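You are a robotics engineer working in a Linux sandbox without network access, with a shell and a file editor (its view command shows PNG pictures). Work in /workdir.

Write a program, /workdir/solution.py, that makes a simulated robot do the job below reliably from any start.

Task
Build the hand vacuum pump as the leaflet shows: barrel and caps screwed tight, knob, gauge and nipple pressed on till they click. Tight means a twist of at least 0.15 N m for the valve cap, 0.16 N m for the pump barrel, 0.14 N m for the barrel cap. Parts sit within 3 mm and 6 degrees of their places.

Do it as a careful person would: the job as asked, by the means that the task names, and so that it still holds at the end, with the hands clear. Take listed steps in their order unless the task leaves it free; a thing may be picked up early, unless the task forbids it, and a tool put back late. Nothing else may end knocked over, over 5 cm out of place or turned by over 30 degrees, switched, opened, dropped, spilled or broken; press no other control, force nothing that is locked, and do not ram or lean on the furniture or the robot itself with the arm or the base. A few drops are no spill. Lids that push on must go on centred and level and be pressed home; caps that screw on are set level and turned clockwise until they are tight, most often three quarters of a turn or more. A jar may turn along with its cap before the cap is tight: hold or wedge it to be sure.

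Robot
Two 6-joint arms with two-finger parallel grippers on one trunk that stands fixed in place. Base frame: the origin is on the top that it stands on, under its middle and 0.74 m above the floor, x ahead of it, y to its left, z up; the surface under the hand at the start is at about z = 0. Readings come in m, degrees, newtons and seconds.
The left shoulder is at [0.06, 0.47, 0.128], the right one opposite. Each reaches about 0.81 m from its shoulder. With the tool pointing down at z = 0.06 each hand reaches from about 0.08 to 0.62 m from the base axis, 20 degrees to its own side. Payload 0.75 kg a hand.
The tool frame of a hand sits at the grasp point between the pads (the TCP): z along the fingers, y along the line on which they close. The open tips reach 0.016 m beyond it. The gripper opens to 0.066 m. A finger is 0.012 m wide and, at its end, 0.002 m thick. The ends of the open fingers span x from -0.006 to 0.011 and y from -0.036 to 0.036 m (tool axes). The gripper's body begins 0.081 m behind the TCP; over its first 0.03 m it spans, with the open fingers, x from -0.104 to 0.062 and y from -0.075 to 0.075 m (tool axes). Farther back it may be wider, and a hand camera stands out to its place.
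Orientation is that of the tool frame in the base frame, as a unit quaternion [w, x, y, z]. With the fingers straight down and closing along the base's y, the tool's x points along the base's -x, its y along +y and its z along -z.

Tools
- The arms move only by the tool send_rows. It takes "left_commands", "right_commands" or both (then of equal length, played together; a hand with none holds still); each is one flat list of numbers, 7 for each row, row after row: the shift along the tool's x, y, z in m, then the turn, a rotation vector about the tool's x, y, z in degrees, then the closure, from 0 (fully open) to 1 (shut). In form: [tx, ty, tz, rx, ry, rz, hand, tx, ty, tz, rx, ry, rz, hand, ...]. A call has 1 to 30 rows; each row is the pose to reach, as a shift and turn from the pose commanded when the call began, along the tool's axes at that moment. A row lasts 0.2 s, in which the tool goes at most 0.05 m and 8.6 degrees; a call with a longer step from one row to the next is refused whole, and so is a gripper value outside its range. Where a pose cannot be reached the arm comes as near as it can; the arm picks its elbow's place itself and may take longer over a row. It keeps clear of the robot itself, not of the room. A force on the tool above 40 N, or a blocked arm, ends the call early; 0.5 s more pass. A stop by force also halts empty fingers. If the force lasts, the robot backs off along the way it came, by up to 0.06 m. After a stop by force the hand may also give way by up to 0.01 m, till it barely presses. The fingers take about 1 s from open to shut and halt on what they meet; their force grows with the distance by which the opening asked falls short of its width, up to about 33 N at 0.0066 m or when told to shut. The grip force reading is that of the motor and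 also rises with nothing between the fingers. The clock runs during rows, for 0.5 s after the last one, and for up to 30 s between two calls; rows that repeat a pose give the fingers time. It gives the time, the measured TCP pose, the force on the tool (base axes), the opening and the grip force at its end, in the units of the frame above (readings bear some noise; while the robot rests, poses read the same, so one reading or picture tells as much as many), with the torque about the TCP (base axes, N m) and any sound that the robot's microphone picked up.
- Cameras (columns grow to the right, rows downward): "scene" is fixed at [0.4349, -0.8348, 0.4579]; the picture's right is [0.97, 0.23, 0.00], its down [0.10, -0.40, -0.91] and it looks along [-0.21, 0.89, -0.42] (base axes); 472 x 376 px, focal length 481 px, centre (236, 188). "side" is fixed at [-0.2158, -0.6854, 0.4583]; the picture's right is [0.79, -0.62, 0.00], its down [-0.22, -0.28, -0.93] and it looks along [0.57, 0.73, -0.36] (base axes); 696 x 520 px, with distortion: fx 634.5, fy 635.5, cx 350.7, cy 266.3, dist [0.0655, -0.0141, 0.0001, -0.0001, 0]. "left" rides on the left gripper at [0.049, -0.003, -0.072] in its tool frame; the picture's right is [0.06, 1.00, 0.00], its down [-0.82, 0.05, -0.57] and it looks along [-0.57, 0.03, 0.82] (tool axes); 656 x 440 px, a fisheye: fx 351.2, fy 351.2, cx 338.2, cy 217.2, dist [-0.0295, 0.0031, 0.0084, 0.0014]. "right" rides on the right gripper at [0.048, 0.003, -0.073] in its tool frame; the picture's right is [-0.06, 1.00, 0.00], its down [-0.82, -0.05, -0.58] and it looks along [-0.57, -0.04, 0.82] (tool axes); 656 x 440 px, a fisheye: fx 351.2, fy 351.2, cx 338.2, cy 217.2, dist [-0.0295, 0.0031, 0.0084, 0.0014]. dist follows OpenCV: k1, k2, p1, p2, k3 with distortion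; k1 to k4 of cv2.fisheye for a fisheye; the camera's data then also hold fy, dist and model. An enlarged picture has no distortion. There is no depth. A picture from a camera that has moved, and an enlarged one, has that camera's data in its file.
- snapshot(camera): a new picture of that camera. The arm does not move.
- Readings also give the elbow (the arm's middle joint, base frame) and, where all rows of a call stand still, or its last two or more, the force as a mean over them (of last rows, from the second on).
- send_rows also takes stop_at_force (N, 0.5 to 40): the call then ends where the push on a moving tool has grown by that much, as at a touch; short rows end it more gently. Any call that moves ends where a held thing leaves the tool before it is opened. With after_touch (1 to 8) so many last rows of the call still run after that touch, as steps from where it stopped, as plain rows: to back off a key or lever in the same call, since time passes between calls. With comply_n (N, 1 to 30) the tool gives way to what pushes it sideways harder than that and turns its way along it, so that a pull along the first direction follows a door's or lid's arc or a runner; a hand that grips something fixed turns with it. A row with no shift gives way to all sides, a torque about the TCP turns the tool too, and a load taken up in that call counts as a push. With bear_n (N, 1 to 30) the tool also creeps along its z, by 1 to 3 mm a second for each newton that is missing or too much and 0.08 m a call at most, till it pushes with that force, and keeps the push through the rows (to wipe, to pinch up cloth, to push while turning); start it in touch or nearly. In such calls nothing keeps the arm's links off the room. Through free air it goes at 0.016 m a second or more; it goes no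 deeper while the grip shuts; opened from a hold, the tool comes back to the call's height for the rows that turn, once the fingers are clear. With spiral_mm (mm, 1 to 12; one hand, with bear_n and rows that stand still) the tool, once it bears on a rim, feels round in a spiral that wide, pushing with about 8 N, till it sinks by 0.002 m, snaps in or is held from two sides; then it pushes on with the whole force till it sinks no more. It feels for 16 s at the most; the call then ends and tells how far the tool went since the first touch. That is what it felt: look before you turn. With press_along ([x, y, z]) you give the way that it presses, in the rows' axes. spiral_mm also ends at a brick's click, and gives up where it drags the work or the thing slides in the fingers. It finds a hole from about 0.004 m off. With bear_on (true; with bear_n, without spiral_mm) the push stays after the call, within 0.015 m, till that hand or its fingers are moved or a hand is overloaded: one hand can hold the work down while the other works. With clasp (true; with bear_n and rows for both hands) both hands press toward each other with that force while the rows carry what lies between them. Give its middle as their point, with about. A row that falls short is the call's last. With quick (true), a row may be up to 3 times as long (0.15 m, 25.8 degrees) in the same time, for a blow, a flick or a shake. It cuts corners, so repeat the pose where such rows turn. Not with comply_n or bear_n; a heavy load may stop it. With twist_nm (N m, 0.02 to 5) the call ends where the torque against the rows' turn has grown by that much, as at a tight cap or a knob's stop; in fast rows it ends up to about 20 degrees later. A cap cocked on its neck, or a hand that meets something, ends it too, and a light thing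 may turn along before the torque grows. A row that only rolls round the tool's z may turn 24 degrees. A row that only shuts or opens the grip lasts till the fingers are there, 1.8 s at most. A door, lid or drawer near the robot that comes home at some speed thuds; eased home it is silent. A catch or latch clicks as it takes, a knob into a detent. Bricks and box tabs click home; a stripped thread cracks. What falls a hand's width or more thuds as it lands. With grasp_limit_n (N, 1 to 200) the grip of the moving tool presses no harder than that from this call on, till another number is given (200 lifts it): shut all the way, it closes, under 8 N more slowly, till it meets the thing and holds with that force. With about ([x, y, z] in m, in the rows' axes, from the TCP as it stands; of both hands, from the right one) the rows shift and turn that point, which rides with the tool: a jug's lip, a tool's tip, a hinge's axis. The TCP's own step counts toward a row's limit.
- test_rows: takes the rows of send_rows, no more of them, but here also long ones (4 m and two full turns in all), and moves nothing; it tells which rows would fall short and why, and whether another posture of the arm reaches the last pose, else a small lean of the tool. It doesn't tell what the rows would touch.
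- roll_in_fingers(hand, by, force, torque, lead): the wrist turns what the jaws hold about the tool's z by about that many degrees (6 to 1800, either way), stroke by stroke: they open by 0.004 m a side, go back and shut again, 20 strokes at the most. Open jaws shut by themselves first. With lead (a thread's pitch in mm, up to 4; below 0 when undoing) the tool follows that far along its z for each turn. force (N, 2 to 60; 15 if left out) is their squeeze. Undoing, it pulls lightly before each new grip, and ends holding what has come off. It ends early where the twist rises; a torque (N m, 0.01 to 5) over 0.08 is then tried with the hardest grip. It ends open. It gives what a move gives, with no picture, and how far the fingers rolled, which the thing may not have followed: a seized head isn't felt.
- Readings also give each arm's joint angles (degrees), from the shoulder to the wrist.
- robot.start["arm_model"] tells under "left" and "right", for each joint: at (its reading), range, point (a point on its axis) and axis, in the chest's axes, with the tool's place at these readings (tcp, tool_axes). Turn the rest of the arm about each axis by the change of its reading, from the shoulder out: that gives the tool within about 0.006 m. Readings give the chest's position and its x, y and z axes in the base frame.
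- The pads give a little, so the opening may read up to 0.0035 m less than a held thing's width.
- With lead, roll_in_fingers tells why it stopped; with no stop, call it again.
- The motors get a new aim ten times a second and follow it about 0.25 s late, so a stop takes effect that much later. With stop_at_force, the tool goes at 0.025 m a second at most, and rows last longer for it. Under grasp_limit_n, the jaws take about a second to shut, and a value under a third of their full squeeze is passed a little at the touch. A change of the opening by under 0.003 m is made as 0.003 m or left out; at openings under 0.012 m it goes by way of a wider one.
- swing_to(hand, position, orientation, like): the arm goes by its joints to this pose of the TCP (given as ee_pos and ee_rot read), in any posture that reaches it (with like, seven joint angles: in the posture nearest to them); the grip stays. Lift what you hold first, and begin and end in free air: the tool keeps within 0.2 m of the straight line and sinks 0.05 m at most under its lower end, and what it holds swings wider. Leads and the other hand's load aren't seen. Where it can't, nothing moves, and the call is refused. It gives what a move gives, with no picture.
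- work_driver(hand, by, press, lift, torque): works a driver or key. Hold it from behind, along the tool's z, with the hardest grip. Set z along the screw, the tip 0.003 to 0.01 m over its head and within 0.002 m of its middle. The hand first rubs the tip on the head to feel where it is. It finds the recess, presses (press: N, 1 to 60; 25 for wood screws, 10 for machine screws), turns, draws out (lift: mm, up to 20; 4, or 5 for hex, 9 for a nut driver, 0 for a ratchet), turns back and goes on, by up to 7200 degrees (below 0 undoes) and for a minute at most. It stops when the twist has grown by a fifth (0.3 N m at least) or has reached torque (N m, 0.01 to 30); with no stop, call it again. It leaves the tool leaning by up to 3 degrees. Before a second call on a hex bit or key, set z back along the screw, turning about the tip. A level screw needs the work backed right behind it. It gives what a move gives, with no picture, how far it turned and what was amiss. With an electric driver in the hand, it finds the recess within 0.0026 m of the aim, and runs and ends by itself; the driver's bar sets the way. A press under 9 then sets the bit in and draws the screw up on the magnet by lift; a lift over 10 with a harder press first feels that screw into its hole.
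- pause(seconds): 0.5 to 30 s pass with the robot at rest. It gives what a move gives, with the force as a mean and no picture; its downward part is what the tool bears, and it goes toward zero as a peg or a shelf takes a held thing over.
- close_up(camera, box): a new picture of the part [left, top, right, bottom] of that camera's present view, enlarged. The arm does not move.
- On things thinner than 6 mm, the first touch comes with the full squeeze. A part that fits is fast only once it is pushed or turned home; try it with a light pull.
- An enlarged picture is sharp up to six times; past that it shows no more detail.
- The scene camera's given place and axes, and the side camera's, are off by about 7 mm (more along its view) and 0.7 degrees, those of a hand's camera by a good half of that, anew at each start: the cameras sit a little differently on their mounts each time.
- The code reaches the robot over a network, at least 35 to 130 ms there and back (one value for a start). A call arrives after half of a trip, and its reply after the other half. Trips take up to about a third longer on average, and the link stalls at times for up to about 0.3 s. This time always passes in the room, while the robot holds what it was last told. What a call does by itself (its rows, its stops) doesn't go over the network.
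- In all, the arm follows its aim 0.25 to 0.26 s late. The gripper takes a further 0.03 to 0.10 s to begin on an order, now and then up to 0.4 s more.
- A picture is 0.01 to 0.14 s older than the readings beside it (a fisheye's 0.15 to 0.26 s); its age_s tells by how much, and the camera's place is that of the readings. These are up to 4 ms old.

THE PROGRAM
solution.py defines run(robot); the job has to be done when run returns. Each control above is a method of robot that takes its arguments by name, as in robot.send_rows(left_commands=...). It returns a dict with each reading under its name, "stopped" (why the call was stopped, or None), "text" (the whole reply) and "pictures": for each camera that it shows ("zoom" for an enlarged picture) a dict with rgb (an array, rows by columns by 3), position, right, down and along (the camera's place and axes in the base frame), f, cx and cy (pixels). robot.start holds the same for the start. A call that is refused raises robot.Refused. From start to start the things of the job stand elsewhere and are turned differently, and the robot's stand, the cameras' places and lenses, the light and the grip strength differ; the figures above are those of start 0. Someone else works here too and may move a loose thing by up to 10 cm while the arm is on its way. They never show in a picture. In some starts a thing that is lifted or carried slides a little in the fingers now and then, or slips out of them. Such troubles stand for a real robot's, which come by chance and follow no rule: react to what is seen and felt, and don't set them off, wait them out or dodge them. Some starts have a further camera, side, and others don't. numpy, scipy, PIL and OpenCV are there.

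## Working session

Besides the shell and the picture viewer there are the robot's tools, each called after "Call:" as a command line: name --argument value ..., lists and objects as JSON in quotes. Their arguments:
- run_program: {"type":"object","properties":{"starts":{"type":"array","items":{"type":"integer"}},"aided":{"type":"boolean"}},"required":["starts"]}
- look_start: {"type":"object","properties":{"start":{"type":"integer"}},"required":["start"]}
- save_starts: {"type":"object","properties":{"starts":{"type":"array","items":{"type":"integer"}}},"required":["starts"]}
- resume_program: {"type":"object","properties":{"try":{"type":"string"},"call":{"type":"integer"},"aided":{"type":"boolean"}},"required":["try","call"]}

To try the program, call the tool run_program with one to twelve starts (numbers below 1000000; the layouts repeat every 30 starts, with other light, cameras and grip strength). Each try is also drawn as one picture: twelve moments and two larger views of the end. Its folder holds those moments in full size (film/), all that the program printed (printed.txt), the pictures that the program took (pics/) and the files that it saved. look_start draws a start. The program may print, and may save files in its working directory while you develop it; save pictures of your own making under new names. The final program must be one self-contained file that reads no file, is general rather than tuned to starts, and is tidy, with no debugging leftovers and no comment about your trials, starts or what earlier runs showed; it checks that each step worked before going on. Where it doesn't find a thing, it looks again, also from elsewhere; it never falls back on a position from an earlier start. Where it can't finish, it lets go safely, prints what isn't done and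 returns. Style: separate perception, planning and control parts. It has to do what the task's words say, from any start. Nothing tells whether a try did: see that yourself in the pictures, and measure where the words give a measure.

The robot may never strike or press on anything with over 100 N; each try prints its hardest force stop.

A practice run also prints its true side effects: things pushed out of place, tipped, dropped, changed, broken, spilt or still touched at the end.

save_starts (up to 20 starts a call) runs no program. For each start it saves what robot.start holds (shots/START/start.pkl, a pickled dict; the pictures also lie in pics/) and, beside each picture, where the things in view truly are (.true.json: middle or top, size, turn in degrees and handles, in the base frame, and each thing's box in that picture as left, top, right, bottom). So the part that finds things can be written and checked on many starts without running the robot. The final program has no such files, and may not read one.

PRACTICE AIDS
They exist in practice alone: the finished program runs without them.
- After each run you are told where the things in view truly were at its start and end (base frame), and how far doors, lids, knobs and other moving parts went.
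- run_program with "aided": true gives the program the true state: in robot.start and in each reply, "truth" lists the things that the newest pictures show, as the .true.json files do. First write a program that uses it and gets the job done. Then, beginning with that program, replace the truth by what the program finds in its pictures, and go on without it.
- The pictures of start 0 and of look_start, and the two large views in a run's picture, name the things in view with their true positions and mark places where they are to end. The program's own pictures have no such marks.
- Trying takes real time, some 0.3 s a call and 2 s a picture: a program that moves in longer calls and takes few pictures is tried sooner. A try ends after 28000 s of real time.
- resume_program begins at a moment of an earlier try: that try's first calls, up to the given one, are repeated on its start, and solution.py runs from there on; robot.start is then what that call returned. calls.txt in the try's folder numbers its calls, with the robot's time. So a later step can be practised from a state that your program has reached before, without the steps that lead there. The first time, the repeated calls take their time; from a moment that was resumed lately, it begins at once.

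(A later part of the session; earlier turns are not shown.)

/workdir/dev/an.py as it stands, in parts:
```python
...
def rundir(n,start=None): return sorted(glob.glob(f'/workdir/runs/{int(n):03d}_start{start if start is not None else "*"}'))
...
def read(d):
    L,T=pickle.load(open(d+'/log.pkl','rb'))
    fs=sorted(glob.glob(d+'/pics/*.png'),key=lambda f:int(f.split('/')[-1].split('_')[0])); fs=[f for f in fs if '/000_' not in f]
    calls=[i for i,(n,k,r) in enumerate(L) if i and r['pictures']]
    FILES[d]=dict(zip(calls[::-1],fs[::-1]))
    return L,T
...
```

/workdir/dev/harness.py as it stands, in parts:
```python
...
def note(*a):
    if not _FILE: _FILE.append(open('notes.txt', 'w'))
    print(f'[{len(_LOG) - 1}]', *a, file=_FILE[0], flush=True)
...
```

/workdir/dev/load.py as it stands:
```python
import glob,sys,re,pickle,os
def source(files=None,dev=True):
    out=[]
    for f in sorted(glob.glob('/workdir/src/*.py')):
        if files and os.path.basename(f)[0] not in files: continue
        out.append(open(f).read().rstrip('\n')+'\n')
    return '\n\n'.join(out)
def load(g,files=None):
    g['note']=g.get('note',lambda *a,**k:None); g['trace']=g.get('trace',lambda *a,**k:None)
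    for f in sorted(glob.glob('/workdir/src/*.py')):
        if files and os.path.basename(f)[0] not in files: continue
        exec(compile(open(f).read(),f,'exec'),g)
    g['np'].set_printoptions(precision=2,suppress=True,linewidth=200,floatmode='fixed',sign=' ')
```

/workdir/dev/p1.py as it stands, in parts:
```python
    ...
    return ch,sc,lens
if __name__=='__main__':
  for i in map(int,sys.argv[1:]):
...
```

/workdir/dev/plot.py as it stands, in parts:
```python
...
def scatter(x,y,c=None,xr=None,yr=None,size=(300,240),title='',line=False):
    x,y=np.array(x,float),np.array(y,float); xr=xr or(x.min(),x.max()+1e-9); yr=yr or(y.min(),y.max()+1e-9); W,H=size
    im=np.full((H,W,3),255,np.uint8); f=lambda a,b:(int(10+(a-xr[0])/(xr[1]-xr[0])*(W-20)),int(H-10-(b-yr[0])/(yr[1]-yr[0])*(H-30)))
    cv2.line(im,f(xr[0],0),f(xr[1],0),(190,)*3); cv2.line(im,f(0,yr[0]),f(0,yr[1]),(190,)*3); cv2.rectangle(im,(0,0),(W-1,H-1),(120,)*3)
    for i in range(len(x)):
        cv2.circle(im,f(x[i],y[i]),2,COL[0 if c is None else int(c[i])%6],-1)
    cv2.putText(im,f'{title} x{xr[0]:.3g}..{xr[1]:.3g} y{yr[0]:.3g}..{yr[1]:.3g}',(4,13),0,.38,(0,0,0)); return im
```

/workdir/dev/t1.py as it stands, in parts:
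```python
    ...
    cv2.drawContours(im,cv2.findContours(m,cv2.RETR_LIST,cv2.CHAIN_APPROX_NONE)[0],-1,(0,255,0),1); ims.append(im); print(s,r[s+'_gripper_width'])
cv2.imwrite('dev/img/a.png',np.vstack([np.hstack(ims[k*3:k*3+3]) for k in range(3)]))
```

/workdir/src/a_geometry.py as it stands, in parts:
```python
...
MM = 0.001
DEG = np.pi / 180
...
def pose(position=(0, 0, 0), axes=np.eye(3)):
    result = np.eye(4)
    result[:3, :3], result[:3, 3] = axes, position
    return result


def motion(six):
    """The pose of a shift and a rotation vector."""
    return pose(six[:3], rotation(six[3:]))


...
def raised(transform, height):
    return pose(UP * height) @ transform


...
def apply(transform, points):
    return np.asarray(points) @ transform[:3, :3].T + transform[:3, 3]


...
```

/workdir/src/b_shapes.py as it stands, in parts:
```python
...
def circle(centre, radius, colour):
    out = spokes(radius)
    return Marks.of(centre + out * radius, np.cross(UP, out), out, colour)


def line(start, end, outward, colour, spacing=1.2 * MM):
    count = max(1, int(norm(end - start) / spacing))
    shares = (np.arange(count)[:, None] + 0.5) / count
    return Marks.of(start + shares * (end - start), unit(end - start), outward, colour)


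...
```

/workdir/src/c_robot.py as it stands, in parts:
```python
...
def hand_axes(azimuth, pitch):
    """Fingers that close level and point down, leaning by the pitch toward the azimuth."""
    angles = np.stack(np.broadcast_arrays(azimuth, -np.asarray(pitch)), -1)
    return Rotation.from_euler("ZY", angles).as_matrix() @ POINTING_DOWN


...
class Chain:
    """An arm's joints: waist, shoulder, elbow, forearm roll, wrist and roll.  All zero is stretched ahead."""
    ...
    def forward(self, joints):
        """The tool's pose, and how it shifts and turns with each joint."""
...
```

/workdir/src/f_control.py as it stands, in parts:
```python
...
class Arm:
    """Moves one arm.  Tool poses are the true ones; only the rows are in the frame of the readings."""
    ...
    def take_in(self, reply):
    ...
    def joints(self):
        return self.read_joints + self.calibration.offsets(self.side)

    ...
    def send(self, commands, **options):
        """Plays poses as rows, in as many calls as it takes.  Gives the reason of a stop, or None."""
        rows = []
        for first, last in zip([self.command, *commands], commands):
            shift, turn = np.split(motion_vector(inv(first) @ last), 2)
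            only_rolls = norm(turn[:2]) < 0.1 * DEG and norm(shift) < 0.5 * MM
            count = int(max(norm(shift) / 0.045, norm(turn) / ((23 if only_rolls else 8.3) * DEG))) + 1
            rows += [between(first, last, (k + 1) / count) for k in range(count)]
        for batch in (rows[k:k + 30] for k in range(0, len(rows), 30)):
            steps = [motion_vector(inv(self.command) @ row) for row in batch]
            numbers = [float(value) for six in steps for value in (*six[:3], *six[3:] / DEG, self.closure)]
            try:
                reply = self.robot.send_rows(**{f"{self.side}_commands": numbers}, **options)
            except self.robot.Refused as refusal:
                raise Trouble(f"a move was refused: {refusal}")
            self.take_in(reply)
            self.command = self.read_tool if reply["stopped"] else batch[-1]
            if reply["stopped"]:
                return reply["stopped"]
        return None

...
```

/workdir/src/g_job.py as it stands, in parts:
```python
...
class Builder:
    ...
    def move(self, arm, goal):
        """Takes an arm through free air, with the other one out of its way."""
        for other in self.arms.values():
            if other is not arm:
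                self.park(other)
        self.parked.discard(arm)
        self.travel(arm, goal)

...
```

```bash
cd /workdir; cat dev/harness.py dev/sum.sh dev/last.sh dev/build.py dev/z7.py dev/an.py dev/mv.py; ls; ls runs 2>/dev/null | tail; ls tries 2>/dev/null | tail
```

```text
# ---------------- development harness (not part of the final program) ----------------
import pickle as _pickle, time as _time, traceback as _traceback
np.set_printoptions(precision=2, suppress=True, linewidth=220, floatmode='fixed', sign=' ')
_LOG, _TRACE, _FILE = [], [], []
def note(*a):
    if not _FILE: _FILE.append(open('notes.txt', 'w'))
    print(f'[{len(_LOG) - 1}]', *a, file=_FILE[0], flush=True)
def trace(kind, **k):
    if 'view' in k:
        v = k.pop('view'); k['view'] = {n: x for n, x in vars(v).items() if n != 'rgb'}
    _TRACE.append((kind, len(_LOG) - 1, k))
_view_init = View.__init__
def _view_init2(self, picture, *a):
    _view_init(self, picture, *a); self.call = picture.get('call', 0)
View.__init__ = _view_init2
class _Log:
    def __init__(s, robot):
        s.r = robot; s.start = robot.start; s.Refused = robot.Refused; _LOG.append(('start', {}, s.strip(robot.start)))
    def strip(s, r):
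        o = {k: v for k, v in r.items() if k != 'pictures'}
        o['pictures'] = {c: {k: v for k, v in p.items() if k != 'rgb'} for c, p in r.get('pictures', {}).items()}
        return o
    def __getattr__(s, n):
        f = getattr(s.r, n)
        def g(**k):
            t = _time.time(); r = f(**k); o = s.strip(r); o['real'] = _time.time() - t; _LOG.append((n, k, o))
            for p in r.get('pictures', {}).values(): p['call'] = len(_LOG) - 1
            extra = [l for l in r['text'].split('\n') if l and not l.startswith(('time_s', 'left_', 'right_', 'chest', 'left j', 'right j'))]
            if extra and n not in ('snapshot', 'close_up'): note(n, '>>', ' | '.join(extra))
            return r
        return g
def truth(name):
    for n, k, r in _LOG[::-1]:
        if 'truth' in r and r['pictures']:
            return [(t['centre'], t.get('yaw'), t.get('tilt'), t['foot_top_z']) for t in r['truth'] if t['name'] == name]
_run = run
def run(robot):
    t = _time.time()
    try: _run(_Log(robot))
    except Exception: note(_traceback.format_exc()); print('CRASH')
    finally:
        note('END real %.0f s, cpu %.0f s, sim %s' % (_time.time() - t, _time.process_time(), [r['time_s'] for n, k, r in _LOG if 'time_s' in r][-1]))
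        _pickle.dump((_LOG, _TRACE), open('log.pkl', 'wb'))
def nearest_truth(body):
    for n, k, r in _LOG[::-1]:
        if r.get('truth') and r['pictures']:
            t = min(r['truth'], key=lambda t: norm(np.array(t['centre']) - body.middle))
            return 'TRUE %s %s z %.0f tilt %s' % (t['name'], ((body.middle - t['centre']) / MM).round(), t['foot_top_z'][0] / MM, t.get('tilt'))
    return ''
# usage: sum.sh run start [from to] [extra pattern]
f=$(ls -d /workdir/runs/*$1_start$2)/notes.txt
awk -v a=${3:-0} -v b=${4:-99999} '{n=substr($1,2)+0; if (n>=a && n<=b) print}' $f | grep -E "PLAN|CHECK|TROUBLE|seated|SCREW|NOT SEEN|surprise ([2-9][0-9]|[0-9]{3})|Error|Trouble|END|spiral z|UNDONE${5:+|$5}" | sed -E 's/ +/ /g; s/\[ /[/g' | cut -c1-${W:-135}
d=$(ls -d /workdir/runs/* | tail -1); cut -c1-${1:-240} $d/notes.txt
import sys; sys.path.insert(0,'/workdir/dev')
import load,re
s=load.source()
if 'final' in sys.argv:
    s='\n'.join(l for l in s.split('\n') if not l.endswith('#DEV'))
else:
    s+=open('/workdir/dev/harness.py').read()
    for a in sys.argv[1:]: s+='\n'+open(a).read()
compile(s,'solution.py','exec')
open('/workdir/solution.py','w').write(s); print(len(s.split('\n')),'lines')
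from an import *
# usage: z7.py cols run:start:call ...
ims=[]; cols=int(sys.argv[1]); size=min(656,1400//cols); C={}
for a in sys.argv[2:]:
    n,s,c=a.split(':'); d=rundir(n,s)[0]; L,T=C[d]=C.get(d) or read(d); c=int(c)
    fits=[k for kind,i,k in T if kind=='fit' and k['view']['call']==c]
    if not fits: im=cv2.imread(FILES[d][c]); ims.append(label(cv2.resize(im,None,fx=size/im.shape[1],fy=size/im.shape[1],interpolation=cv2.INTER_AREA),a)); continue
    k=fits[-1]; v=mkview(d,k['view']); sc=size/v.size[0]; im=cv2.resize(bgr(v),None,fx=sc,fy=sc,interpolation=cv2.INTER_AREA)
    ev=max(1,len(k['pixels'])//(80 if v.fisheye is None else 200)); ims.append(label(drawfit(v,dict(pixels=k['pixels'][::ev],trust=k['trust'][::ev]),sc,im),'%s %.2f'%(a,k['trust'].mean())))
sheet(ims,cols)
import sys; sys.path.insert(0,'/workdir/dev')
import load,pickle,glob,cv2
TR=[]
def trace(kind,**k): TR.append((kind,k))
load.load(globals())
cv2.setLogLevel(0)
def rundir(n,start=None): return sorted(glob.glob(f'/workdir/runs/{int(n):03d}_start{start if start is not None else "*"}'))
FILES={}
def read(d):
    L,T=pickle.load(open(d+'/log.pkl','rb'))
    fs=sorted(glob.glob(d+'/pics/*.png'),key=lambda f:int(f.split('/')[-1].split('_')[0])); fs=[f for f in fs if '/000_' not in f]
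    calls=[i for i,(n,k,r) in enumerate(L) if i and r['pictures']]
    FILES[d]=dict(zip(calls[::-1],fs[::-1]))
    return L,T
def mkview(d,v):
    V=View.__new__(View); V.__dict__.update(v); f=FILES[d][v['call']] if v['call'] else f"{d}/pics/000_{v['side']}.png"
    V.rgb=cv2.imread(f)[:,:,::-1].astype(np.float32); return V
def truths(L,i=None):
    out={}
    for n,k,r in (L if i is None else L[i:i+1]):
        for t in r.get('truth',[]) or []: out[(t['name'],tuple(t['centre']))]=t
    return list(out.values())
def bgr(v,g=1): return ((v.rgb[:,:,::-1]/255)**g*255).astype(np.uint8).copy()
def drawfit(v,k,scale=1,im=None):
    if im is None: im=cv2.resize(bgr(v),None,fx=scale,fy=scale,interpolation=cv2.INTER_AREA if scale<1 else cv2.INTER_CUBIC)
    for p,a in zip(k['pixels'],k['trust']): cv2.circle(im,tuple(np.round((p+.5)*scale-.5).astype(int).tolist()),1,(0,255,0) if a>.5 else (255,0,255),-1)
    return im
def sheet(ims,cols,name='a',size=None):
    if size: ims=[cv2.resize(i,size,interpolation=cv2.INTER_AREA) for i in ims]
    h=max(i.shape[0] for i in ims); w=max(i.shape[1] for i in ims); ims=[cv2.copyMakeBorder(i,0,h-i.shape[0],0,w-i.shape[1],0) for i in ims]
    ims+=[ims[0]*0]*(-len(ims)%cols); cv2.imwrite(f'/workdir/dev/img/{name}.png',np.vstack([np.hstack(ims[k:k+cols]) for k in range(0,len(ims),cols)]))
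def label(im,t): cv2.putText(im,str(t),(4,14),0,.45,(0,0,0),3); cv2.putText(im,str(t),(4,14),0,.45,(0,255,255),1); return im
from an import *
# where things changed in an aided run
for d in rundir(sys.argv[1],sys.argv[2] if len(sys.argv)>2 else None):
    L,T=read(d); last={}
    for i,(n,k,r) in enumerate(L):
        if 'left_ee_pos' in r: h=(r['left_ee_pos'],r['right_ee_pos'],r['time_s'])
        for t in (r.get('truth') or []) if r['pictures'] else []:
            if t['name']=='valve cap' or 'centre' not in t: continue
            if t['name'] in last and norm(np.array(t['centre'])-last[t['name']][0])>.004: print(d[-6:],t['name'],last[t['name']],'->',t['centre'],i,h)
            last[t['name']]=(t['centre'],i,h)
dev
pics
runs
shots
solution.py
src
start0
022_start56
022_start58
023_start10
024_start40
025_start31
025_start38
025_start42
025_start49
026_start38
026_start40
```

View /workdir/start0/pics/000_side.png

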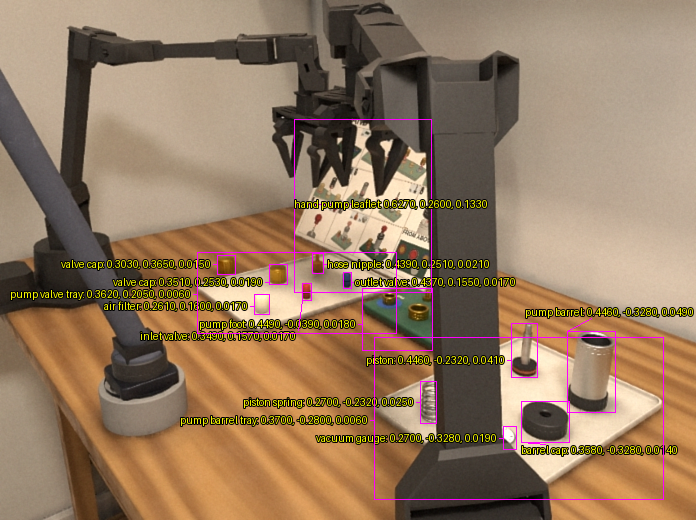

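```bash
cd /workdir; ls runs | head -80 | tr '\n' ' '; echo; grep -n "PLAN piston" runs/026_start*/notes.txt; ls dev/*.py | tr '\n' ' '
```

```text
003_start0 004_start0 004_start10 005_start10 006_start10 007_start10 008_start10 009_start10 010_start10 011_start10 012_start10 013_start10 014_start10 015_start10 016_start10 017_start10 018_start10 019_start10 020_start10 021_start40 022_start30 022_start33 022_start35 022_start37 022_start41 022_start44 022_start46 022_start49 022_start52 022_start54 022_start56 022_start58 023_start10 024_start40 025_start31 025_start38 025_start42 025_start49 026_start38 026_start40 
runs/026_start40/notes.txt:284:[354] PLAN piston spring right cost 0.2 pitch 0 take 55 give 58 None
runs/026_start40/notes.txt:394:[481] PLAN piston right cost 0.3 pitch 8 take 37 give 58 None
dev/a1.py dev/a2.py dev/a3.py dev/an.py dev/b1.py dev/b2.py dev/b3.py dev/b4.py dev/b5.py dev/b6.py dev/b7.py dev/b8.py dev/b9.py dev/build.py dev/c1.py dev/c2.py dev/e1.py dev/e2.py dev/e3.py dev/e4.py dev/exp_base.py dev/harness.py dev/k1.py dev/k2.py dev/kin.py dev/load.py dev/montage.py dev/mv.py dev/p0.py dev/p1.py dev/p2.py dev/plot.py dev/r1.py dev/r2.py dev/t1.py dev/t2.py dev/t3.py dev/t4.py dev/t5.py dev/t6.py dev/t7.py dev/truth.py dev/vis0.py dev/x1.py dev/x2.py dev/x3.py dev/x4.py dev/x5.py dev/x6.py dev/x7.py dev/x8.py dev/x_base.py dev/x_model10.py dev/y1.py dev/y2.py dev/z1.py dev/z2.py dev/z3.py dev/z4.py dev/z5.py dev/z6.py dev/z7.py 
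```

```bash
cd /workdir; awk '{n=substr($1,2)+0; if (n>=481 && n<=580) print}' runs/026_start40/notes.txt | sed -E 's/ +/ /g; s/\[ /[/g' | cut -c1-190 | head -120
```

```text
[481] CHECK pump barrel match 0.88 [0.26 1.14 -1.45] tilt 0.6 TRUE pump barrel [3.00 3.00 -1.00] z 18 tilt 0
[481] PLAN piston right cost 0.3 pitch 8 take 37 give 58 None
[483] move right [436.77 -181.45 122.93] az 37 9 [-0.16 3.79 -3.88]
[485] confirm piston match 0.89 [4.04 -5.36 -0.53] [448.85 -180.66 2.47]
[486] glide right [-0.85 -1.26 1.17] [0.61 0.04 0.15] z 101.8 F [1.20 2.60 4.50] 
[488] confirm piston match 0.90 [-0.36 0.17 -0.21] [448.48 -180.49 2.27]
[489] glide right [-1.21 -1.67 -1.35] [0.03 0.35 -0.02] z 96.3 F [-8.40 -7.70 -1.80] 
[490] glide right [0.03 -1.52 3.25] [-0.06 -0.15 -0.22] z 81.1 F [1.60 1.70 3.70] 
[491] glide right [0.58 0.04 0.47] [-0.10 -0.19 0.24] z 68.5 F [1.70 0.20 3.40] 
[492] glide right [-0.32 1.50 0.86] [0.27 0.17 0.10] z 62.9 F [0.80 1.70 3.60] 
[493] glide right [-0.79 -0.88 -1.12] [-0.18 0.03 0.05] z 57.0 F [0.70 1.40 3.90] 
[494] gripped piston 10.8
[495] glide right [-1.10 -0.92 -4.65] [-0.32 0.39 -0.02] z 75.1 F [0.50 -0.70 -6.60] 
[496] move right [341.73 -17.79 198.42] az 58 10 [0.65 1.57 1.26]
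[497] foot right support 0.62 n 600 miss [1.04 0.59 -1.06] [0.13 -0.49 -0.19] surprise 13
[498] in hand piston match 0.79 [0.06 0.30 0.77] [-0.11 -0.34]
[499] glide right [-0.26 0.43 0.91] [-0.22 -0.32 -0.10] z 170.8 F [0.10 2.60 3.20] 
[500] foot right support 0.62 n 600 miss [-0.07 -0.11 -0.97] [0.12 -0.30 -0.04] surprise 7
[501] in hand piston match 0.81 [-0.00 0.10 0.42] [-0.04 -0.63]
[502] glide right [0.53 -0.22 -1.66] [0.15 -0.14 0.04] z 162.9 F [-1.70 -1.20 1.60] 
[503] glide right [-0.29 -1.41 -2.09] [-0.69 0.45 0.00] z 159.4 F [-9.20 -16.30 -5.70] 
[504] glide right [0.83 1.17 -2.30] [-0.20 -0.18 -0.23] z 159.2 F [10.40 15.80 3.20] 
[505] glide right [0.12 0.16 0.11] [-0.05 -0.25 0.00] z 156.6 F [9.30 16.80 3.00] 
[506] glide right [-0.16 0.16 5.87] [0.51 -0.08 0.11] z 156.4 F [3.80 8.80 10.60] 
[506] lowered piston 105.1 rest 76.0
[507] press 18 z 153.3 F [3.60 6.50 14.90] []
[508] press 18 z 150.5 F [6.20 9.50 16.60] []
[509] press 18 z 148.2 F [4.70 8.40 17.80] []
[509] seated piston 96.9 rest 76.0
[510] glide right [-0.93 -1.34 -18.50] [-1.93 1.18 -0.06] z 151.0 F [-13.20 -19.30 -20.40] 
[511] glide right [-1.70 -1.99 -14.14] [-1.73 0.94 0.11] z 155.4 F [-6.60 -11.00 -16.90] 
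[512] foot right support 0.68 n 600 miss [-0.13 -0.04 0.42] [-0.25 0.01 0.10] surprise 2
[513] in hand piston match 0.49 [0.58 -0.47 3.59] [-0.21 -6.82]
[514] glide right [1.04 2.84 5.39] [0.99 -0.47 0.07] z 169.9 F [11.00 17.30 2.90] 
[515] glide right [1.72 0.83 3.93] [0.54 -0.55 -0.48] z 165.5 F [-1.00 -2.40 0.80] 
[516] glide right [-0.29 -0.16 -0.26] [0.10 -0.03 0.13] z 161.3 F [4.90 5.60 3.40] 
[517] glide right [0.41 -0.46 3.43] [0.00 -0.09 0.12] z 160.0 F [2.10 2.90 3.40] 
[518] glide right [-0.30 -0.48 8.04] [0.43 -0.38 -0.01] z 158.6 F [4.70 6.50 13.30] 
[518] lowered piston 107.3 rest 76.0
[519] send_rows >> the right tool went since the first touch: [-0.0024, -0.0051, -0.0073]
[519] spiral z 151.3 F [-3.80 -0.70 8.90] []
[520] press 18 z 147.7 F [4.50 12.70 23.30] []
[521] press 18 z 144.7 F [4.80 15.50 23.90] []
[522] press 18 z 142.1 F [4.80 15.70 23.00] []
[522] seated piston 92.8 rest 76.0
[523] glide right [7.31 -17.24 -11.10] [2.28 -0.29 0.28] z 156.4 F [-1.30 0.00 -6.50] 
[524] glide right [8.10 -18.20 -9.19] [2.53 -0.64 -0.02] z 160.3 F [-8.50 -13.60 -4.80] 
[525] foot right support 0.63 n 600 miss [-0.85 -0.03 0.37] [-0.09 -0.08 0.02] surprise 6
[526] in hand piston match -0.05 [-4.20 -0.53 5.76] [0.12 -0.01]
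[527] glide right [4.69 -6.37 -3.36] [0.75 0.02 -0.02] z 161.2 F [-8.70 -15.80 -5.80] 
[528] glide right [1.58 -1.67 -0.82] [0.32 -0.19 0.08] z 160.7 F [-8.30 -16.30 -5.40] 
[529] glide right [1.19 -0.87 0.18] [0.27 -0.08 -0.00] z 161.7 F [-8.20 -16.20 -5.70] 
[530] glide right [1.29 0.31 0.67] [0.22 -0.22 -0.19] z 157.2 F [1.60 2.50 3.80] 
[531] glide right [0.38 -0.40 0.65] [0.12 -0.28 -0.08] z 151.2 F [8.50 11.70 7.10] 
[532] glide right [-0.01 -0.61 6.28] [0.63 -0.55 0.31] z 150.8 F [3.40 7.60 13.00] 
[532] lowered piston 99.5 rest 76.0
[533] press 18 z 145.6 F [-5.40 -5.40 13.60] []
[534] press 18 z 139.8 F [-3.60 -2.30 14.70] []
[535] press 18 z 125.4 F [-1.00 -2.00 9.00] []
[535] seated piston 74.1 rest 76.0
[536] glide right [-0.21 -0.50 -1.72] [-0.26 -0.01 -0.00] z 124.2 F [4.50 8.80 -2.50] 
[538] glide right [-0.32 -1.99 -6.03] [-0.41 0.04 -0.01] z 177.9 F [-5.00 -8.00 -6.40] 
[539] foot right support 0.59 n 600 miss [0.05 -0.39 0.16] [-0.33 0.04 0.03] surprise 3
[540] CHECK piston match -0.02 [-0.30 -0.45 -0.52] tilt 1.1 TRUE piston [18.00 23.00 -4.00] z 87 tilt 79
[540] PLAN barrel cap right cost 0.3 pitch 8 take 33 give 58 None
[542] move right [352.91 -277.45 69.33] az 33 11 [2.78 1.82 2.52]
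[544] confirm barrel cap match 0.91 [2.40 -2.54 -0.79] [361.35 -276.01 2.21]
[545] glide right [-1.03 1.03 0.91] [0.80 0.16 -0.37] z 47.7 F [-0.50 2.50 3.90] 
[547] confirm barrel cap match 0.92 [-0.11 0.30 0.39] [361.24 -275.72 2.60]
[548] glide right [-0.55 0.38 0.43] [0.38 0.14 0.03] z 35.8 F [1.80 0.60 4.00] 
[549] glide right [-0.48 -0.45 -0.37] [-0.27 0.19 0.34] z 29.0 F [0.30 -0.70 3.30] 
[550] glide right [0.72 0.57 0.02] [0.01 0.03 0.08] z 25.4 F [0.80 1.50 3.70] 
[551] gripped barrel cap 51.1
[552] glide right [-0.49 -0.57 0.65] [-0.03 0.02 0.00] z 50.8 F [-1.10 -2.30 -6.70] 
[553] move right [342.83 -15.93 209.54] az 58 13 [-1.42 -2.15 -2.84]
[554] foot right support 0.58 n 600 miss [0.45 -0.41 -0.19] [-0.63 -0.10 -0.04] surprise 11
[555] in hand barrel cap match 0.82 [0.66 0.39 0.61] [-0.08 0.17]
[556] glide right [0.52 3.19 -2.50] [-0.48 -0.15 -0.04] z 178.7 F [1.20 3.80 3.80] 
[557] foot right support 0.61 n 600 miss [0.17 0.04 -1.05] [0.05 -0.05 -0.02] surprise 5
[558] in hand barrel cap match 0.83 [-0.09 0.03 -0.93] [0.03 -0.06]
[559] glide right [0.79 1.27 -5.40] [-0.36 0.20 0.45] z 171.7 F [10.70 17.70 3.90] 
[560] glide right [0.58 1.17 -1.89] [-0.04 0.12 0.18] z 172.3 F [10.80 18.10 4.00] 
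[561] glide right [-0.53 -0.13 -0.09] [-0.04 0.14 -0.00] z 169.1 F [11.40 17.20 3.90] 
[562] glide right [-0.33 -0.45 0.40] [0.01 0.03 0.10] z 161.6 F [9.70 16.50 4.10] 
[563] glide right [-1.02 -1.16 -1.31] [-0.15 0.07 0.14] z 151.8 F [5.70 8.20 3.30] 
[564] glide right [-0.71 -0.67 2.60] [0.01 0.02 0.11] z 147.8 F [1.50 3.20 3.70] 
[565] glide right [-0.59 -0.59 4.00] [0.07 -0.07 -0.03] z 141.2 F [2.70 5.70 7.00] 
[566] glide right [1.48 1.96 5.76] [1.10 -0.56 -0.07] z 137.6 F [8.10 13.20 9.70] 
[566] lowered barrel cap 114.8 rest 102.3
[567] send_rows >> the right tool went since the first touch: [0.007, 0.0106, -0.0076] | stopped in row 2 (right hand): it sank and bears again, or is held from two sides; the commanded pose
[567] spiral z 130.1 F [-1.50 -3.20 -2.10] []
[567] seated barrel cap 107.3 rest 102.3
[568] glide right [-0.02 -1.58 -3.52] [-0.55 0.11 -0.21] z 178.6 F [-10.10 -16.70 -6.60] 
[569] glide right [-0.04 -0.52 -3.91] [-0.30 0.11 0.31] z 178.2 F [11.10 16.80 3.00] 
[570] foot right support 0.60 n 600 miss [-0.46 -0.60 0.33] [-0.25 0.17 0.00] surprise 5
[571] in hand barrel cap match 0.21 [-2.36 0.31 -4.04] [-0.23 1.22]
[572] glide right [-0.18 -0.69 -1.25] [-0.19 0.02 -0.22] z 175.9 F [10.80 18.00 4.00] 
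[573] glide right [-0.08 -0.30 -0.23] [-0.04 -0.02 -0.23] z 173.9 F [9.50 14.20 4.90] 
[574] glide right [0.13 -0.11 -1.14] [-0.19 0.01 -0.11] z 168.0 F [8.80 15.40 4.40] 
[575] glide right [0.64 0.78 4.78] [0.12 -0.08 -0.13] z 165.9 F [7.10 11.90 4.20] 
[575] lowered barrel cap 143.1 rest 102.3
[576] send_rows >> the right tool went since the first touch: [-0.0021, -0.0022, -0.0034]
[576] spiral z 135.6 F [6.20 9.80 13.50] []
[576] seated barrel cap 112.9 rest 102.3
[577] glide right [-4.14 -4.15 -45.16] [1.65 -0.95 1.73] z 136.8 F [-1.70 -4.10 -0.80] 
[578] glide right [-5.09 -2.51 -45.02] [1.82 -1.12 1.92] z 137.1 F [-2.90 -6.00 -2.20] 
[579] foot right support 0.58 n 534 miss [-0.11 0.46 0.30] [-0.18 -0.06 0.06] surprise 3
[580] in hand barrel cap match 0.23 [-0.67 -0.60 -0.88] [-0.02 7.05]
```

```bash
cd /workdir/dev; cat > j1.py <<'EOF'
from an import *
import matplotlib; matplotlib.use('Agg'); import matplotlib.pyplot as plt
def series(d,side):
    L,T=read(d); ch=Chain(L[0][2],side)
    def rp(r):
        w,x,y,z=r[side+'_ee_rot']; return pose(r[side+'_ee_pos'],Rotation.from_quat([x,y,z,w]).as_matrix())
    cmd=rp(L[0][2]); out=[]; qprev=ch.joints(cmd); seg=0
    for i,(n,k,r) in enumerate(L):
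        if n!='send_rows' or side+'_commands' not in k: continue
        rows=np.array(k[side+'_commands']).reshape(-1,7); c0=cmd
        cs=[c0@motion(np.r_[x[:3],x[3:6]*DEG]) for x in rows]; cmd=cs[-1]
        q=ch.joints(rp(r))
        if r['stopped'] or 'bear_n' in k: cmd=rp(r); seg+=1
        else: out.append((i,seg,ch.joints(c0),ch.joints(np.array(cs)),qprev,q,rows[-1,6],np.array(r[side+'_force'])))
        qprev=q
    return ch,out
if __name__=='__main__':
    fig,ax=plt.subplots(6,2,figsize=(16,11))
    for col,(n,s,side) in enumerate([(26,40,'right'),(26,38,'left')]):
        ch,o=series(rundir(n,s)[0],side)
        I=np.array([x[0] for x in o]); E=np.array([x[5]-x[3][-1] for x in o])/DEG; D=np.array([x[5]-x[4] for x in o])/DEG
        for j in range(6):
            c=np.where(D[:,j]>0.03,'r',np.where(D[:,j]<-0.03,'b','0.7')); ax[j,col].scatter(range(len(I)),E[:,j],c=c,s=8); ax[j,col].set_ylim(-1.5,1.5); ax[j,col].grid()
    plt.tight_layout(); plt.savefig('img/a.png',dpi=80)
EOF
OMP_NUM_THREADS=1 python3 j1.py && echo ok
```

```text
Traceback (most recent call last):
  File "/workdir/dev/j1.py", line 2, in <module>
    import matplotlib; matplotlib.use('Agg'); import matplotlib.pyplot as plt
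    ^^^^^^^^^^^^^^^^^
ModuleNotFoundError: No module named 'matplotlib'
```

```bash
cd /workdir/dev; cat plot.py; sed -i 's/^import matplotlib.*$//' j1.py; python3 - <<'EOF'
s=open('/workdir/dev/j1.py').read()
s=s[:s.index("if __name__")]+'''if __name__=='__main__':
    W,H=700,150; im=np.full((H*6,W*2,3),255,np.uint8)
    for col,(n,s,side) in enumerate([(26,40,'right'),(26,38,'left')]):
        ch,o=series(rundir(n,s)[0],side)
        I=np.array([x[0] for x in o]); E=np.array([x[5]-x[3][-1] for x in o])/DEG; D=np.array([x[5]-x[4] for x in o])/DEG
        for j in range(6):
            for v in (-1,-.5,0,.5,1): cv2.line(im,(col*W,int(j*H+H/2-v*H/2.6)),(col*W+W-10,int(j*H+H/2-v*H/2.6)),(200,200,200) if v else (0,0,0),1)
            for t in range(len(I)):
                c=(0,0,255) if D[t,j]>.03 else (255,0,0) if D[t,j]<-.03 else (150,150,150)
                cv2.circle(im,(int(col*W+t/len(I)*(W-10)),int(j*H+H/2-np.clip(E[t,j],-1.28,1.28)*H/2.6)),2,c,-1)
    cv2.imwrite('img/a.png',im)
'''
open('/workdir/dev/j1.py','w').write(s)
EOF
OMP_NUM_THREADS=1 python3 j1.py && echo ok
```

```text
import numpy as np,cv2
COL=[(200,0,0),(0,150,0),(0,0,220),(0,160,200),(200,0,200),(0,0,0)]
def scatter(x,y,c=None,xr=None,yr=None,size=(300,240),title='',line=False):
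    x,y=np.array(x,float),np.array(y,float); xr=xr or(x.min(),x.max()+1e-9); yr=yr or(y.min(),y.max()+1e-9); W,H=size
    im=np.full((H,W,3),255,np.uint8); f=lambda a,b:(int(10+(a-xr[0])/(xr[1]-xr[0])*(W-20)),int(H-10-(b-yr[0])/(yr[1]-yr[0])*(H-30)))
    cv2.line(im,f(xr[0],0),f(xr[1],0),(190,)*3); cv2.line(im,f(0,yr[0]),f(0,yr[1]),(190,)*3); cv2.rectangle(im,(0,0),(W-1,H-1),(120,)*3)
    for i in range(len(x)):
        cv2.circle(im,f(x[i],y[i]),2,COL[0 if c is None else int(c[i])%6],-1)
    cv2.putText(im,f'{title} x{xr[0]:.3g}..{xr[1]:.3g} y{yr[0]:.3g}..{yr[1]:.3g}',(4,13),0,.38,(0,0,0)); return im
ok
```

View /workdir/dev/img/a.png

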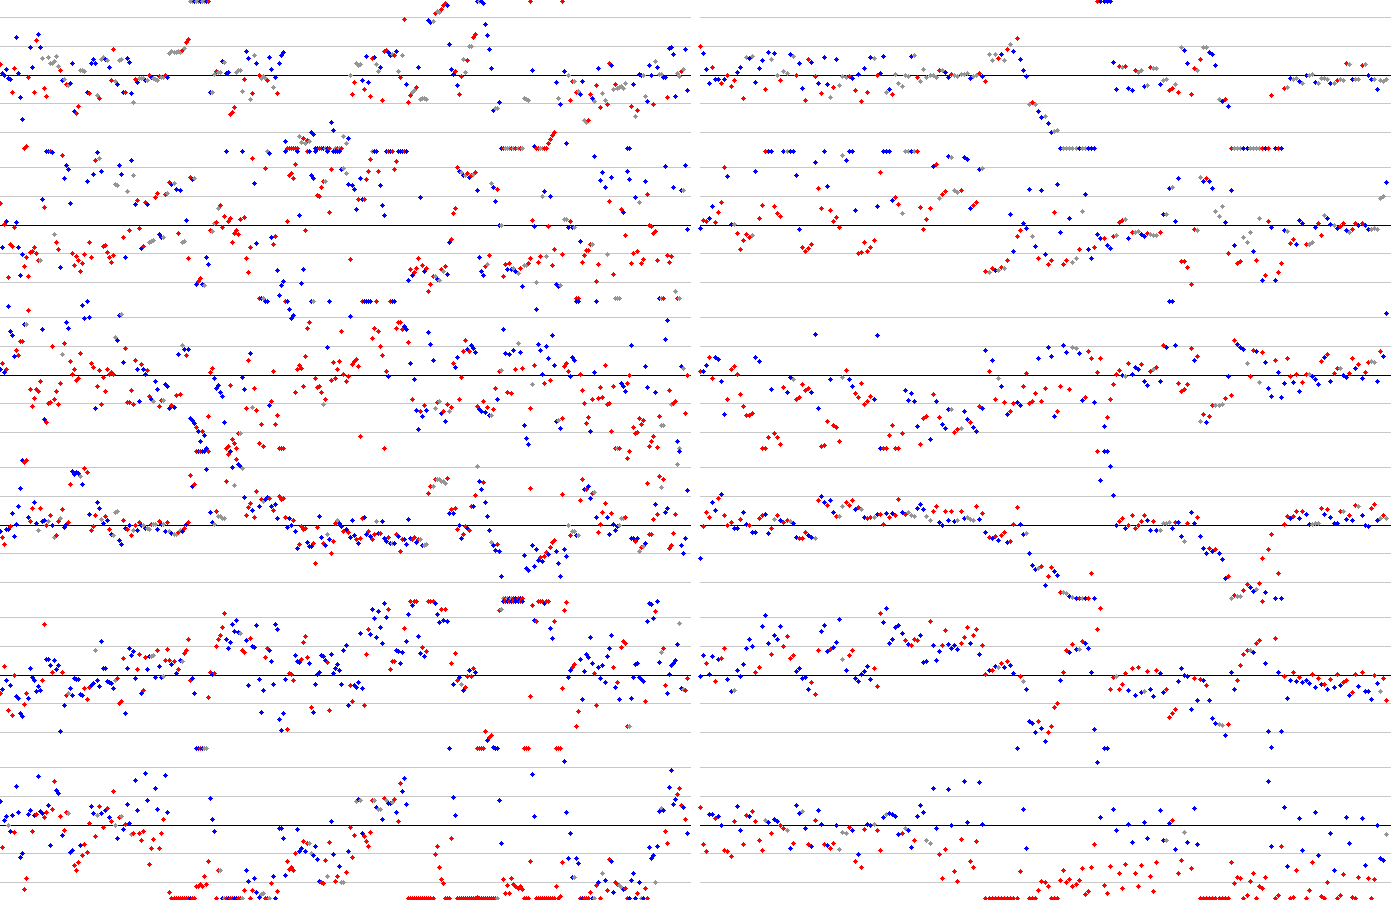

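```bash
cd /workdir/dev; cat > j2.py <<'EOF'
from j1 import *
np.set_printoptions(precision=2,suppress=True,linewidth=220,floatmode='fixed',sign=' ')
n,s,side,a,b=sys.argv[1:6]
ch,o=series(rundir(n,s)[0],side); L,T=read(rundir(n,s)[0])
K=Arm.STIFFNESS
for i,seg,c0,cs,q0,q,g,F in o:
    if int(a)<=i<=int(b):
        tau=ch.forward(q)[1].T@np.r_[F,L[i][2][side+'_torque']]
        print(i,len(cs),'dc',((cs[-1]-c0)/DEG)[:5],'dq',((q-q0)/DEG)[:5],'lead',((cs[-1]-q)/DEG)[:5],'tau/K',(-tau/K/DEG)[:5])
EOF
OMP_NUM_THREADS=1 python3 j2.py 26 40 right 483 506;  OMP_NUM_THREADS=1 python3 j2.py 26 40 right 542 565
```

```text
483 9 dc [-20.54 -23.61  44.81  -0.26 -30.14] dq [-20.72 -22.27  44.10   0.37 -30.58] lead [-0.03 -1.48  1.53 -0.75 -0.62] tau/K [-0.04  0.09  0.80  0.00  1.98]
486 6 dc [-1.31  1.98  2.31 -0.30 -3.38] dq [-1.30  0.56  2.60  0.17 -3.54] lead [-0.04 -0.06  1.24 -1.22 -0.46] tau/K [-0.13  0.45  0.51 -0.17  0.50]
489 2 dc [ 0.89  0.55 -0.98 -0.41 -0.20] dq [ 0.16  0.61  0.07 -0.36 -0.10] lead [ 0.68 -0.12  0.18 -1.28 -0.56] tau/K [ 0.10 -0.29 -1.01  0.12 -2.32]
490 5 dc [ 0.07  1.87  1.74 -0.17 -2.93] dq [ 0.10  1.45  0.80 -0.46 -2.61] lead [ 0.64  0.30  1.12 -0.99 -0.88] tau/K [-0.06  0.37  0.42 -0.06  0.36]
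491 4 dc [ 0.03  1.22  0.45  0.30 -1.63] dq [ 0.11  1.37  0.38 -0.01 -1.76] lead [ 0.56  0.15  1.19 -0.69 -0.75] tau/K [ 0.11  0.34  0.34  0.18  0.22]
492 2 dc [-0.59  0.57  0.34  0.11 -0.86] dq [ 0.00  0.62  0.12  0.56 -0.67] lead [-0.04  0.10  1.41 -1.13 -0.94] tau/K [-0.10  0.37  0.38 -0.05  0.30]
493 2 dc [-0.04  0.38  0.30 -0.43 -0.66] dq [-0.01  0.31  0.70 -0.51 -0.86] lead [-0.07  0.17  1.01 -1.05 -0.73] tau/K [-0.08  0.40  0.38 -0.14  0.25]
494 1 dc [ 0.00  0.00  0.00  0.00  0.00] dq [ 0.01  0.27 -0.00 -0.04 -0.01] lead [-0.09 -0.10  1.02 -1.01 -0.73] tau/K [-0.08  0.53  0.67  0.02  0.77]
495 7 dc [ 0.37 -2.85 -2.86 -0.01  4.14] dq [ 0.00 -1.44 -1.88 -0.03  3.83] lead [ 0.28 -1.51  0.04 -0.99 -0.42] tau/K [ 0.08 -0.66 -0.48  0.09 -0.05]
496 10 dc [ 21.47  10.21 -38.54  -0.05  29.26] dq [ 21.67   8.83 -38.74  -0.57  29.24] lead [ 0.08 -0.13  0.24 -0.47 -0.40] tau/K [ 0.07 -0.05 -0.03  0.05 -0.06]
499 8 dc [-0.65  1.16  5.08  0.62 -4.90] dq [-0.16  0.45  4.74  0.32 -4.70] lead [-0.41  0.58  0.58 -0.17 -0.60] tau/K [-0.13  0.33  0.33 -0.13  0.40]
502 2 dc [-0.15  0.61  0.10  0.29 -0.07] dq [-0.27  0.36  0.92  0.42 -0.86] lead [-0.28  0.82 -0.25 -0.30  0.19] tau/K [-0.07  0.22  0.07 -0.05 -0.23]
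503 1 dc [ 0.69  0.11 -0.50 -0.02  0.03] dq [-0.01  0.55 -0.36  0.06  0.84] lead [ 0.42  0.38 -0.38 -0.38 -0.63] tau/K [ 0.08 -0.51 -1.30  0.15 -3.56]
504 1 dc [ 0.06 -1.50  0.96 -0.20 -0.68] dq [ 0.17  0.04  0.02 -0.33 -0.81] lead [ 0.31 -1.16  0.56 -0.25 -0.50] tau/K [ 0.04  0.21  1.10  0.06  3.50]
505 1 dc [-0.66 -0.08  1.08  0.18 -1.01] dq [-0.01 -0.52  1.40  0.06 -1.04] lead [-0.34 -0.72  0.24 -0.13 -0.47] tau/K [-0.10  0.19  1.12 -0.08  3.55]
506 2 dc [-0.01  0.64  1.15  0.01 -1.14] dq [-0.14 -0.40  0.77  0.46 -0.75] lead [-0.21  0.32  0.62 -0.58 -0.86] tau/K [-0.14  1.10  1.23 -0.15  1.71]
542 11 dc [-24.48 -30.43  68.39   1.24 -44.39] dq [-25.08 -29.90  66.24   0.89 -43.89] lead [ 1.64 -1.34  0.06  0.67  0.16] tau/K [ 0.03  0.12  0.70  0.13  1.31]
545 7 dc [-0.62  3.93  1.59 -0.45 -3.91] dq [-0.37  3.10  1.44  0.17 -3.74] lead [ 1.39 -0.52  0.22  0.05 -0.01] tau/K [-0.16  0.29  0.33 -0.36  0.17]
548 4 dc [ 0.84  1.84  0.31 -0.62 -1.99] dq [ 0.10  1.83  0.33 -0.42 -1.95] lead [ 2.12 -0.50  0.20 -0.15 -0.05] tau/K [ 0.06  0.31  0.41 -0.06  0.32]
549 2 dc [ 0.08  0.96  0.16 -0.35 -1.07] dq [ 0.16  1.11  0.05 -0.72 -0.77] lead [ 2.05 -0.65  0.31  0.21 -0.35] tau/K [ 0.06  0.23  0.17  0.06 -0.05]
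550 1 dc [-0.57  0.54  0.19  0.30 -0.91] dq [-0.04  0.65 -0.01  0.18 -0.92] lead [ 1.51 -0.76  0.51  0.32 -0.33] tau/K [-0.09  0.30  0.36  0.04  0.28]
551 1 dc [ 0.00  0.00 -0.00 -0.00  0.00] dq [ 0.00 -0.00  0.08 -0.04 -0.07] lead [ 1.51 -0.76  0.43  0.36 -0.26] tau/K [-0.01  0.45  0.50 -0.04  0.30]
552 7 dc [ 0.21 -4.25 -2.62 -0.21  5.01] dq [-0.03 -3.23 -1.71 -0.02  4.97] lead [ 1.75 -1.79 -0.48  0.17 -0.22] tau/K [ 0.09 -0.54 -0.65  0.24 -0.52]
553 13 dc [ 25.23  29.34 -75.79  -0.79  47.41] dq [ 25.64  27.76 -73.83  -0.87  46.58] lead [ 1.34 -0.21 -2.44  0.25  0.61] tau/K [ 0.02 -0.51 -1.27 -0.03 -3.74]
556 7 dc [-0.59  0.37  6.06  0.62 -5.95] dq [-0.08  1.13  3.53  0.37 -4.99] lead [ 0.83 -0.97  0.09  0.50 -0.35] tau/K [-0.08  0.37  0.43 -0.06  0.67]
559 1 dc [-0.17 -1.94  1.80  0.23 -1.21] dq [-0.30 -0.41  2.11  0.44 -1.53] lead [ 0.96 -2.49 -0.21  0.29 -0.03] tau/K [-0.01  0.24  1.20  0.08  3.90]
560 1 dc [ 0.46 -0.49  0.81 -0.24 -0.57] dq [-0.01 -0.35  0.53  0.07 -0.49] lead [ 1.43 -2.63  0.07 -0.02 -0.11] tau/K [-0.06  0.23  1.22  0.07  3.94]
561 1 dc [ 0.13 -0.35  1.34 -0.07 -1.05] dq [ 0.03 -0.52  1.51 -0.02 -0.98] lead [ 1.53 -2.45 -0.10 -0.08 -0.19] tau/K [ 0.04  0.24  1.23  0.25  3.88]
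562 2 dc [-0.28 -0.10  1.71  0.01 -1.61] dq [-0.02 -0.23  1.84 -0.05 -1.71] lead [ 1.27 -2.33 -0.23 -0.02 -0.08] tau/K [-0.07  0.32  1.23 -0.05  3.65]
563 3 dc [ 0.15  1.22  1.55  0.01 -1.53] dq [ 0.04 -0.14  2.09 -0.05 -1.78] lead [ 1.38 -0.96 -0.76  0.03  0.16] tau/K [ 0.06  0.30  0.73  0.20  1.82]
564 2 dc [-0.33  0.01  1.51  0.12 -1.52] dq [-0.02  0.02  0.76  0.04 -0.94] lead [ 1.07 -0.97 -0.00  0.11 -0.42] tau/K [-0.06  0.39  0.45  0.05  0.64]
565 3 dc [ 0.14  0.08  1.40 -0.11 -1.47] dq [ 0.02 -0.01  1.28 -0.07 -1.38] lead [ 1.19 -0.89  0.11  0.08 -0.52] tau/K [-0.10  0.73  0.84 -0.06  1.09]
```

```bash
cd /workdir/dev; cat > j3.py <<'EOF'
from j1 import *
np.set_printoptions(precision=2,suppress=True,linewidth=220,floatmode='fixed',sign=' ')
n,s,side,a,b=sys.argv[1:6]
L,T=read(rundir(n,s)[0]); ch=Chain(L[0][2],side)
for i in range(int(a),int(b)+1):
    nm,k,r=L[i]
    if side+'_ee_pos' in r:
        w,x,y,z=r[side+'_ee_rot']; tool=pose(r[side+'_ee_pos'],Rotation.from_quat([x,y,z,w]).as_matrix())
        print(i,nm,r['time_s'],np.array(r[side+'_ee_pos'])/MM,r[side+'_ee_rot'],r.get(side+'_joint angles'),ch.joints(tool)/DEG)
        if side+'_commands' in k: print('      last row',np.array(k[side+'_commands'][-7:-1])*[1e3,1e3,1e3,1,1,1],len(k[side+'_commands'])//7)
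    for c,p in r['pictures'].items(): print(i,nm,list(r.keys())[:4],c,apply(inv(tool),p['position'])/MM,p.get('age_s'))
EOF
OMP_NUM_THREADS=1 python3 j3.py 26 40 right 496 506
```

```text
496 send_rows 799.3 [341.10 -17.70 199.90] [0.064, -0.479, 0.875, 0.014] [59.0, 32.5, 0.0, 48.1, -2.3, 92.3, 1.3] [ 59.01 -46.22  36.77  -2.31  92.30   1.38]
      last row [ -31.32  190.26 -116.27   -2.60    0.06  -19.59] 10
497 snapshot ['stopped', 'text', 'taken', 'truth'] right [ 47.37   3.11 -72.58] 0.175
498 close_up ['stopped', 'text', '1.72 times; it has an f, cx and cy of its own', 'truth'] zoom [ 47.37   3.11 -72.58] 0.169
499 send_rows 802.0 [343.10 -15.10 171.00] [0.059, -0.481, 0.875, 0.014] [58.8, 33.1, 0.0, 52.6, -1.9, 87.7, 1.1] [ 58.85 -45.77  41.51  -2.00  87.61   1.22]
      last row [ 1.52 -2.12 37.63 -0.49  1.38 -0.12] 8
500 snapshot ['stopped', 'text', 'taken', 'truth'] right [ 47.23   3.24 -72.55] 0.186
501 close_up ['stopped', 'text', '1.71 times; it has an f, cx and cy of its own', 'truth'] zoom [ 47.19   3.16 -72.44] 0.167
502 send_rows 803.4 [344.20 -15.40 162.70] [0.054, -0.482, 0.874, 0.015] [58.6, 33.5, 0.0, 53.4, -1.6, 86.9, 0.8] [ 58.58 -45.41  42.43  -1.57  86.74   0.83]
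      last row [ 0.40 -0.17  6.24 -0.26  0.65 -0.05] 2
503 send_rows 804.3 [343.40 -16.60 159.30] [0.046, -0.482, 0.875, 0.011] [58.6, 33.9, 0.0, 53.4, -1.5, 87.5, 0.9] [ 58.56 -44.86  42.07  -1.52  87.59   0.86]
      last row [-1.57  6.39 -1.77 -0.06 -0.38 -0.18] 1
504 send_rows 805.1 [344.50 -14.00 159.10] [0.053, -0.48, 0.875, 0.012] [58.7, 33.9, 0.0, 53.4, -1.8, 86.7, 1.2] [ 58.73 -44.82  42.09  -1.85  86.77   1.24]
      last row [ 0.64 -0.48 -9.09  0.15 -1.24  0.01] 1
505 send_rows 806.0 [343.80 -15.00 156.50] [0.054, -0.482, 0.874, 0.013] [58.7, 33.4, 0.0, 54.7, -1.8, 85.7, 1.0] [ 58.72 -45.33  43.49  -1.79  85.73   1.00]
      last row [ 0.52 -5.43  5.13 -0.10  0.02  0.20] 1
506 send_rows 807.0 [343.50 -15.00 156.20] [0.055, -0.483, 0.874, 0.018] [58.6, 33.1, 0.0, 55.4, -1.4, 85.0, 0.7] [ 58.57 -45.74  44.25  -1.33  84.98   0.76]
      last row [ 1.04  0.30 11.98  0.00  0.64 -0.05] 2
```

```bash
cd /workdir; cat > dev/k3.py <<'EOF'
def _run(robot):
    b=Builder(robot); arm=b.arms['right']; ch=arm.chain
    b.move(arm,pose((0.343,-0.015,0.2),hand_axes(58*DEG,8*DEG)))
    def show(tag,c):
        note(tag,'lead',(ch.joints(c)-arm.read_joints)/DEG,'xyz',(arm.read_tool-c)[:3,3]/MM)
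    for hold in (0,2):
        c=arm.command
        for dz in [-3]*10+[3]*10:
            c=raised(c,dz*MM); arm.send([c]*(1+hold)); show('hold %d dz %d'%(hold,dz),c)
            if not hold:
                q=arm.read_joints; arm.take_in(robot.pause(seconds=0.6)); note('      creep',(arm.read_joints-q)/DEG)
    q=ch.joints(arm.command)
    for j in (0,1,2,4):
        for d in [0.2]*8+[-0.2]*12:
            q[j]+=d*DEG; c=ch.forward(q)[0]; arm.send([c]); show('joint %d %.1f'%(j,d),c)
EOF
python3 dev/build.py dev/k3.py
```

```text
1660 lines
```

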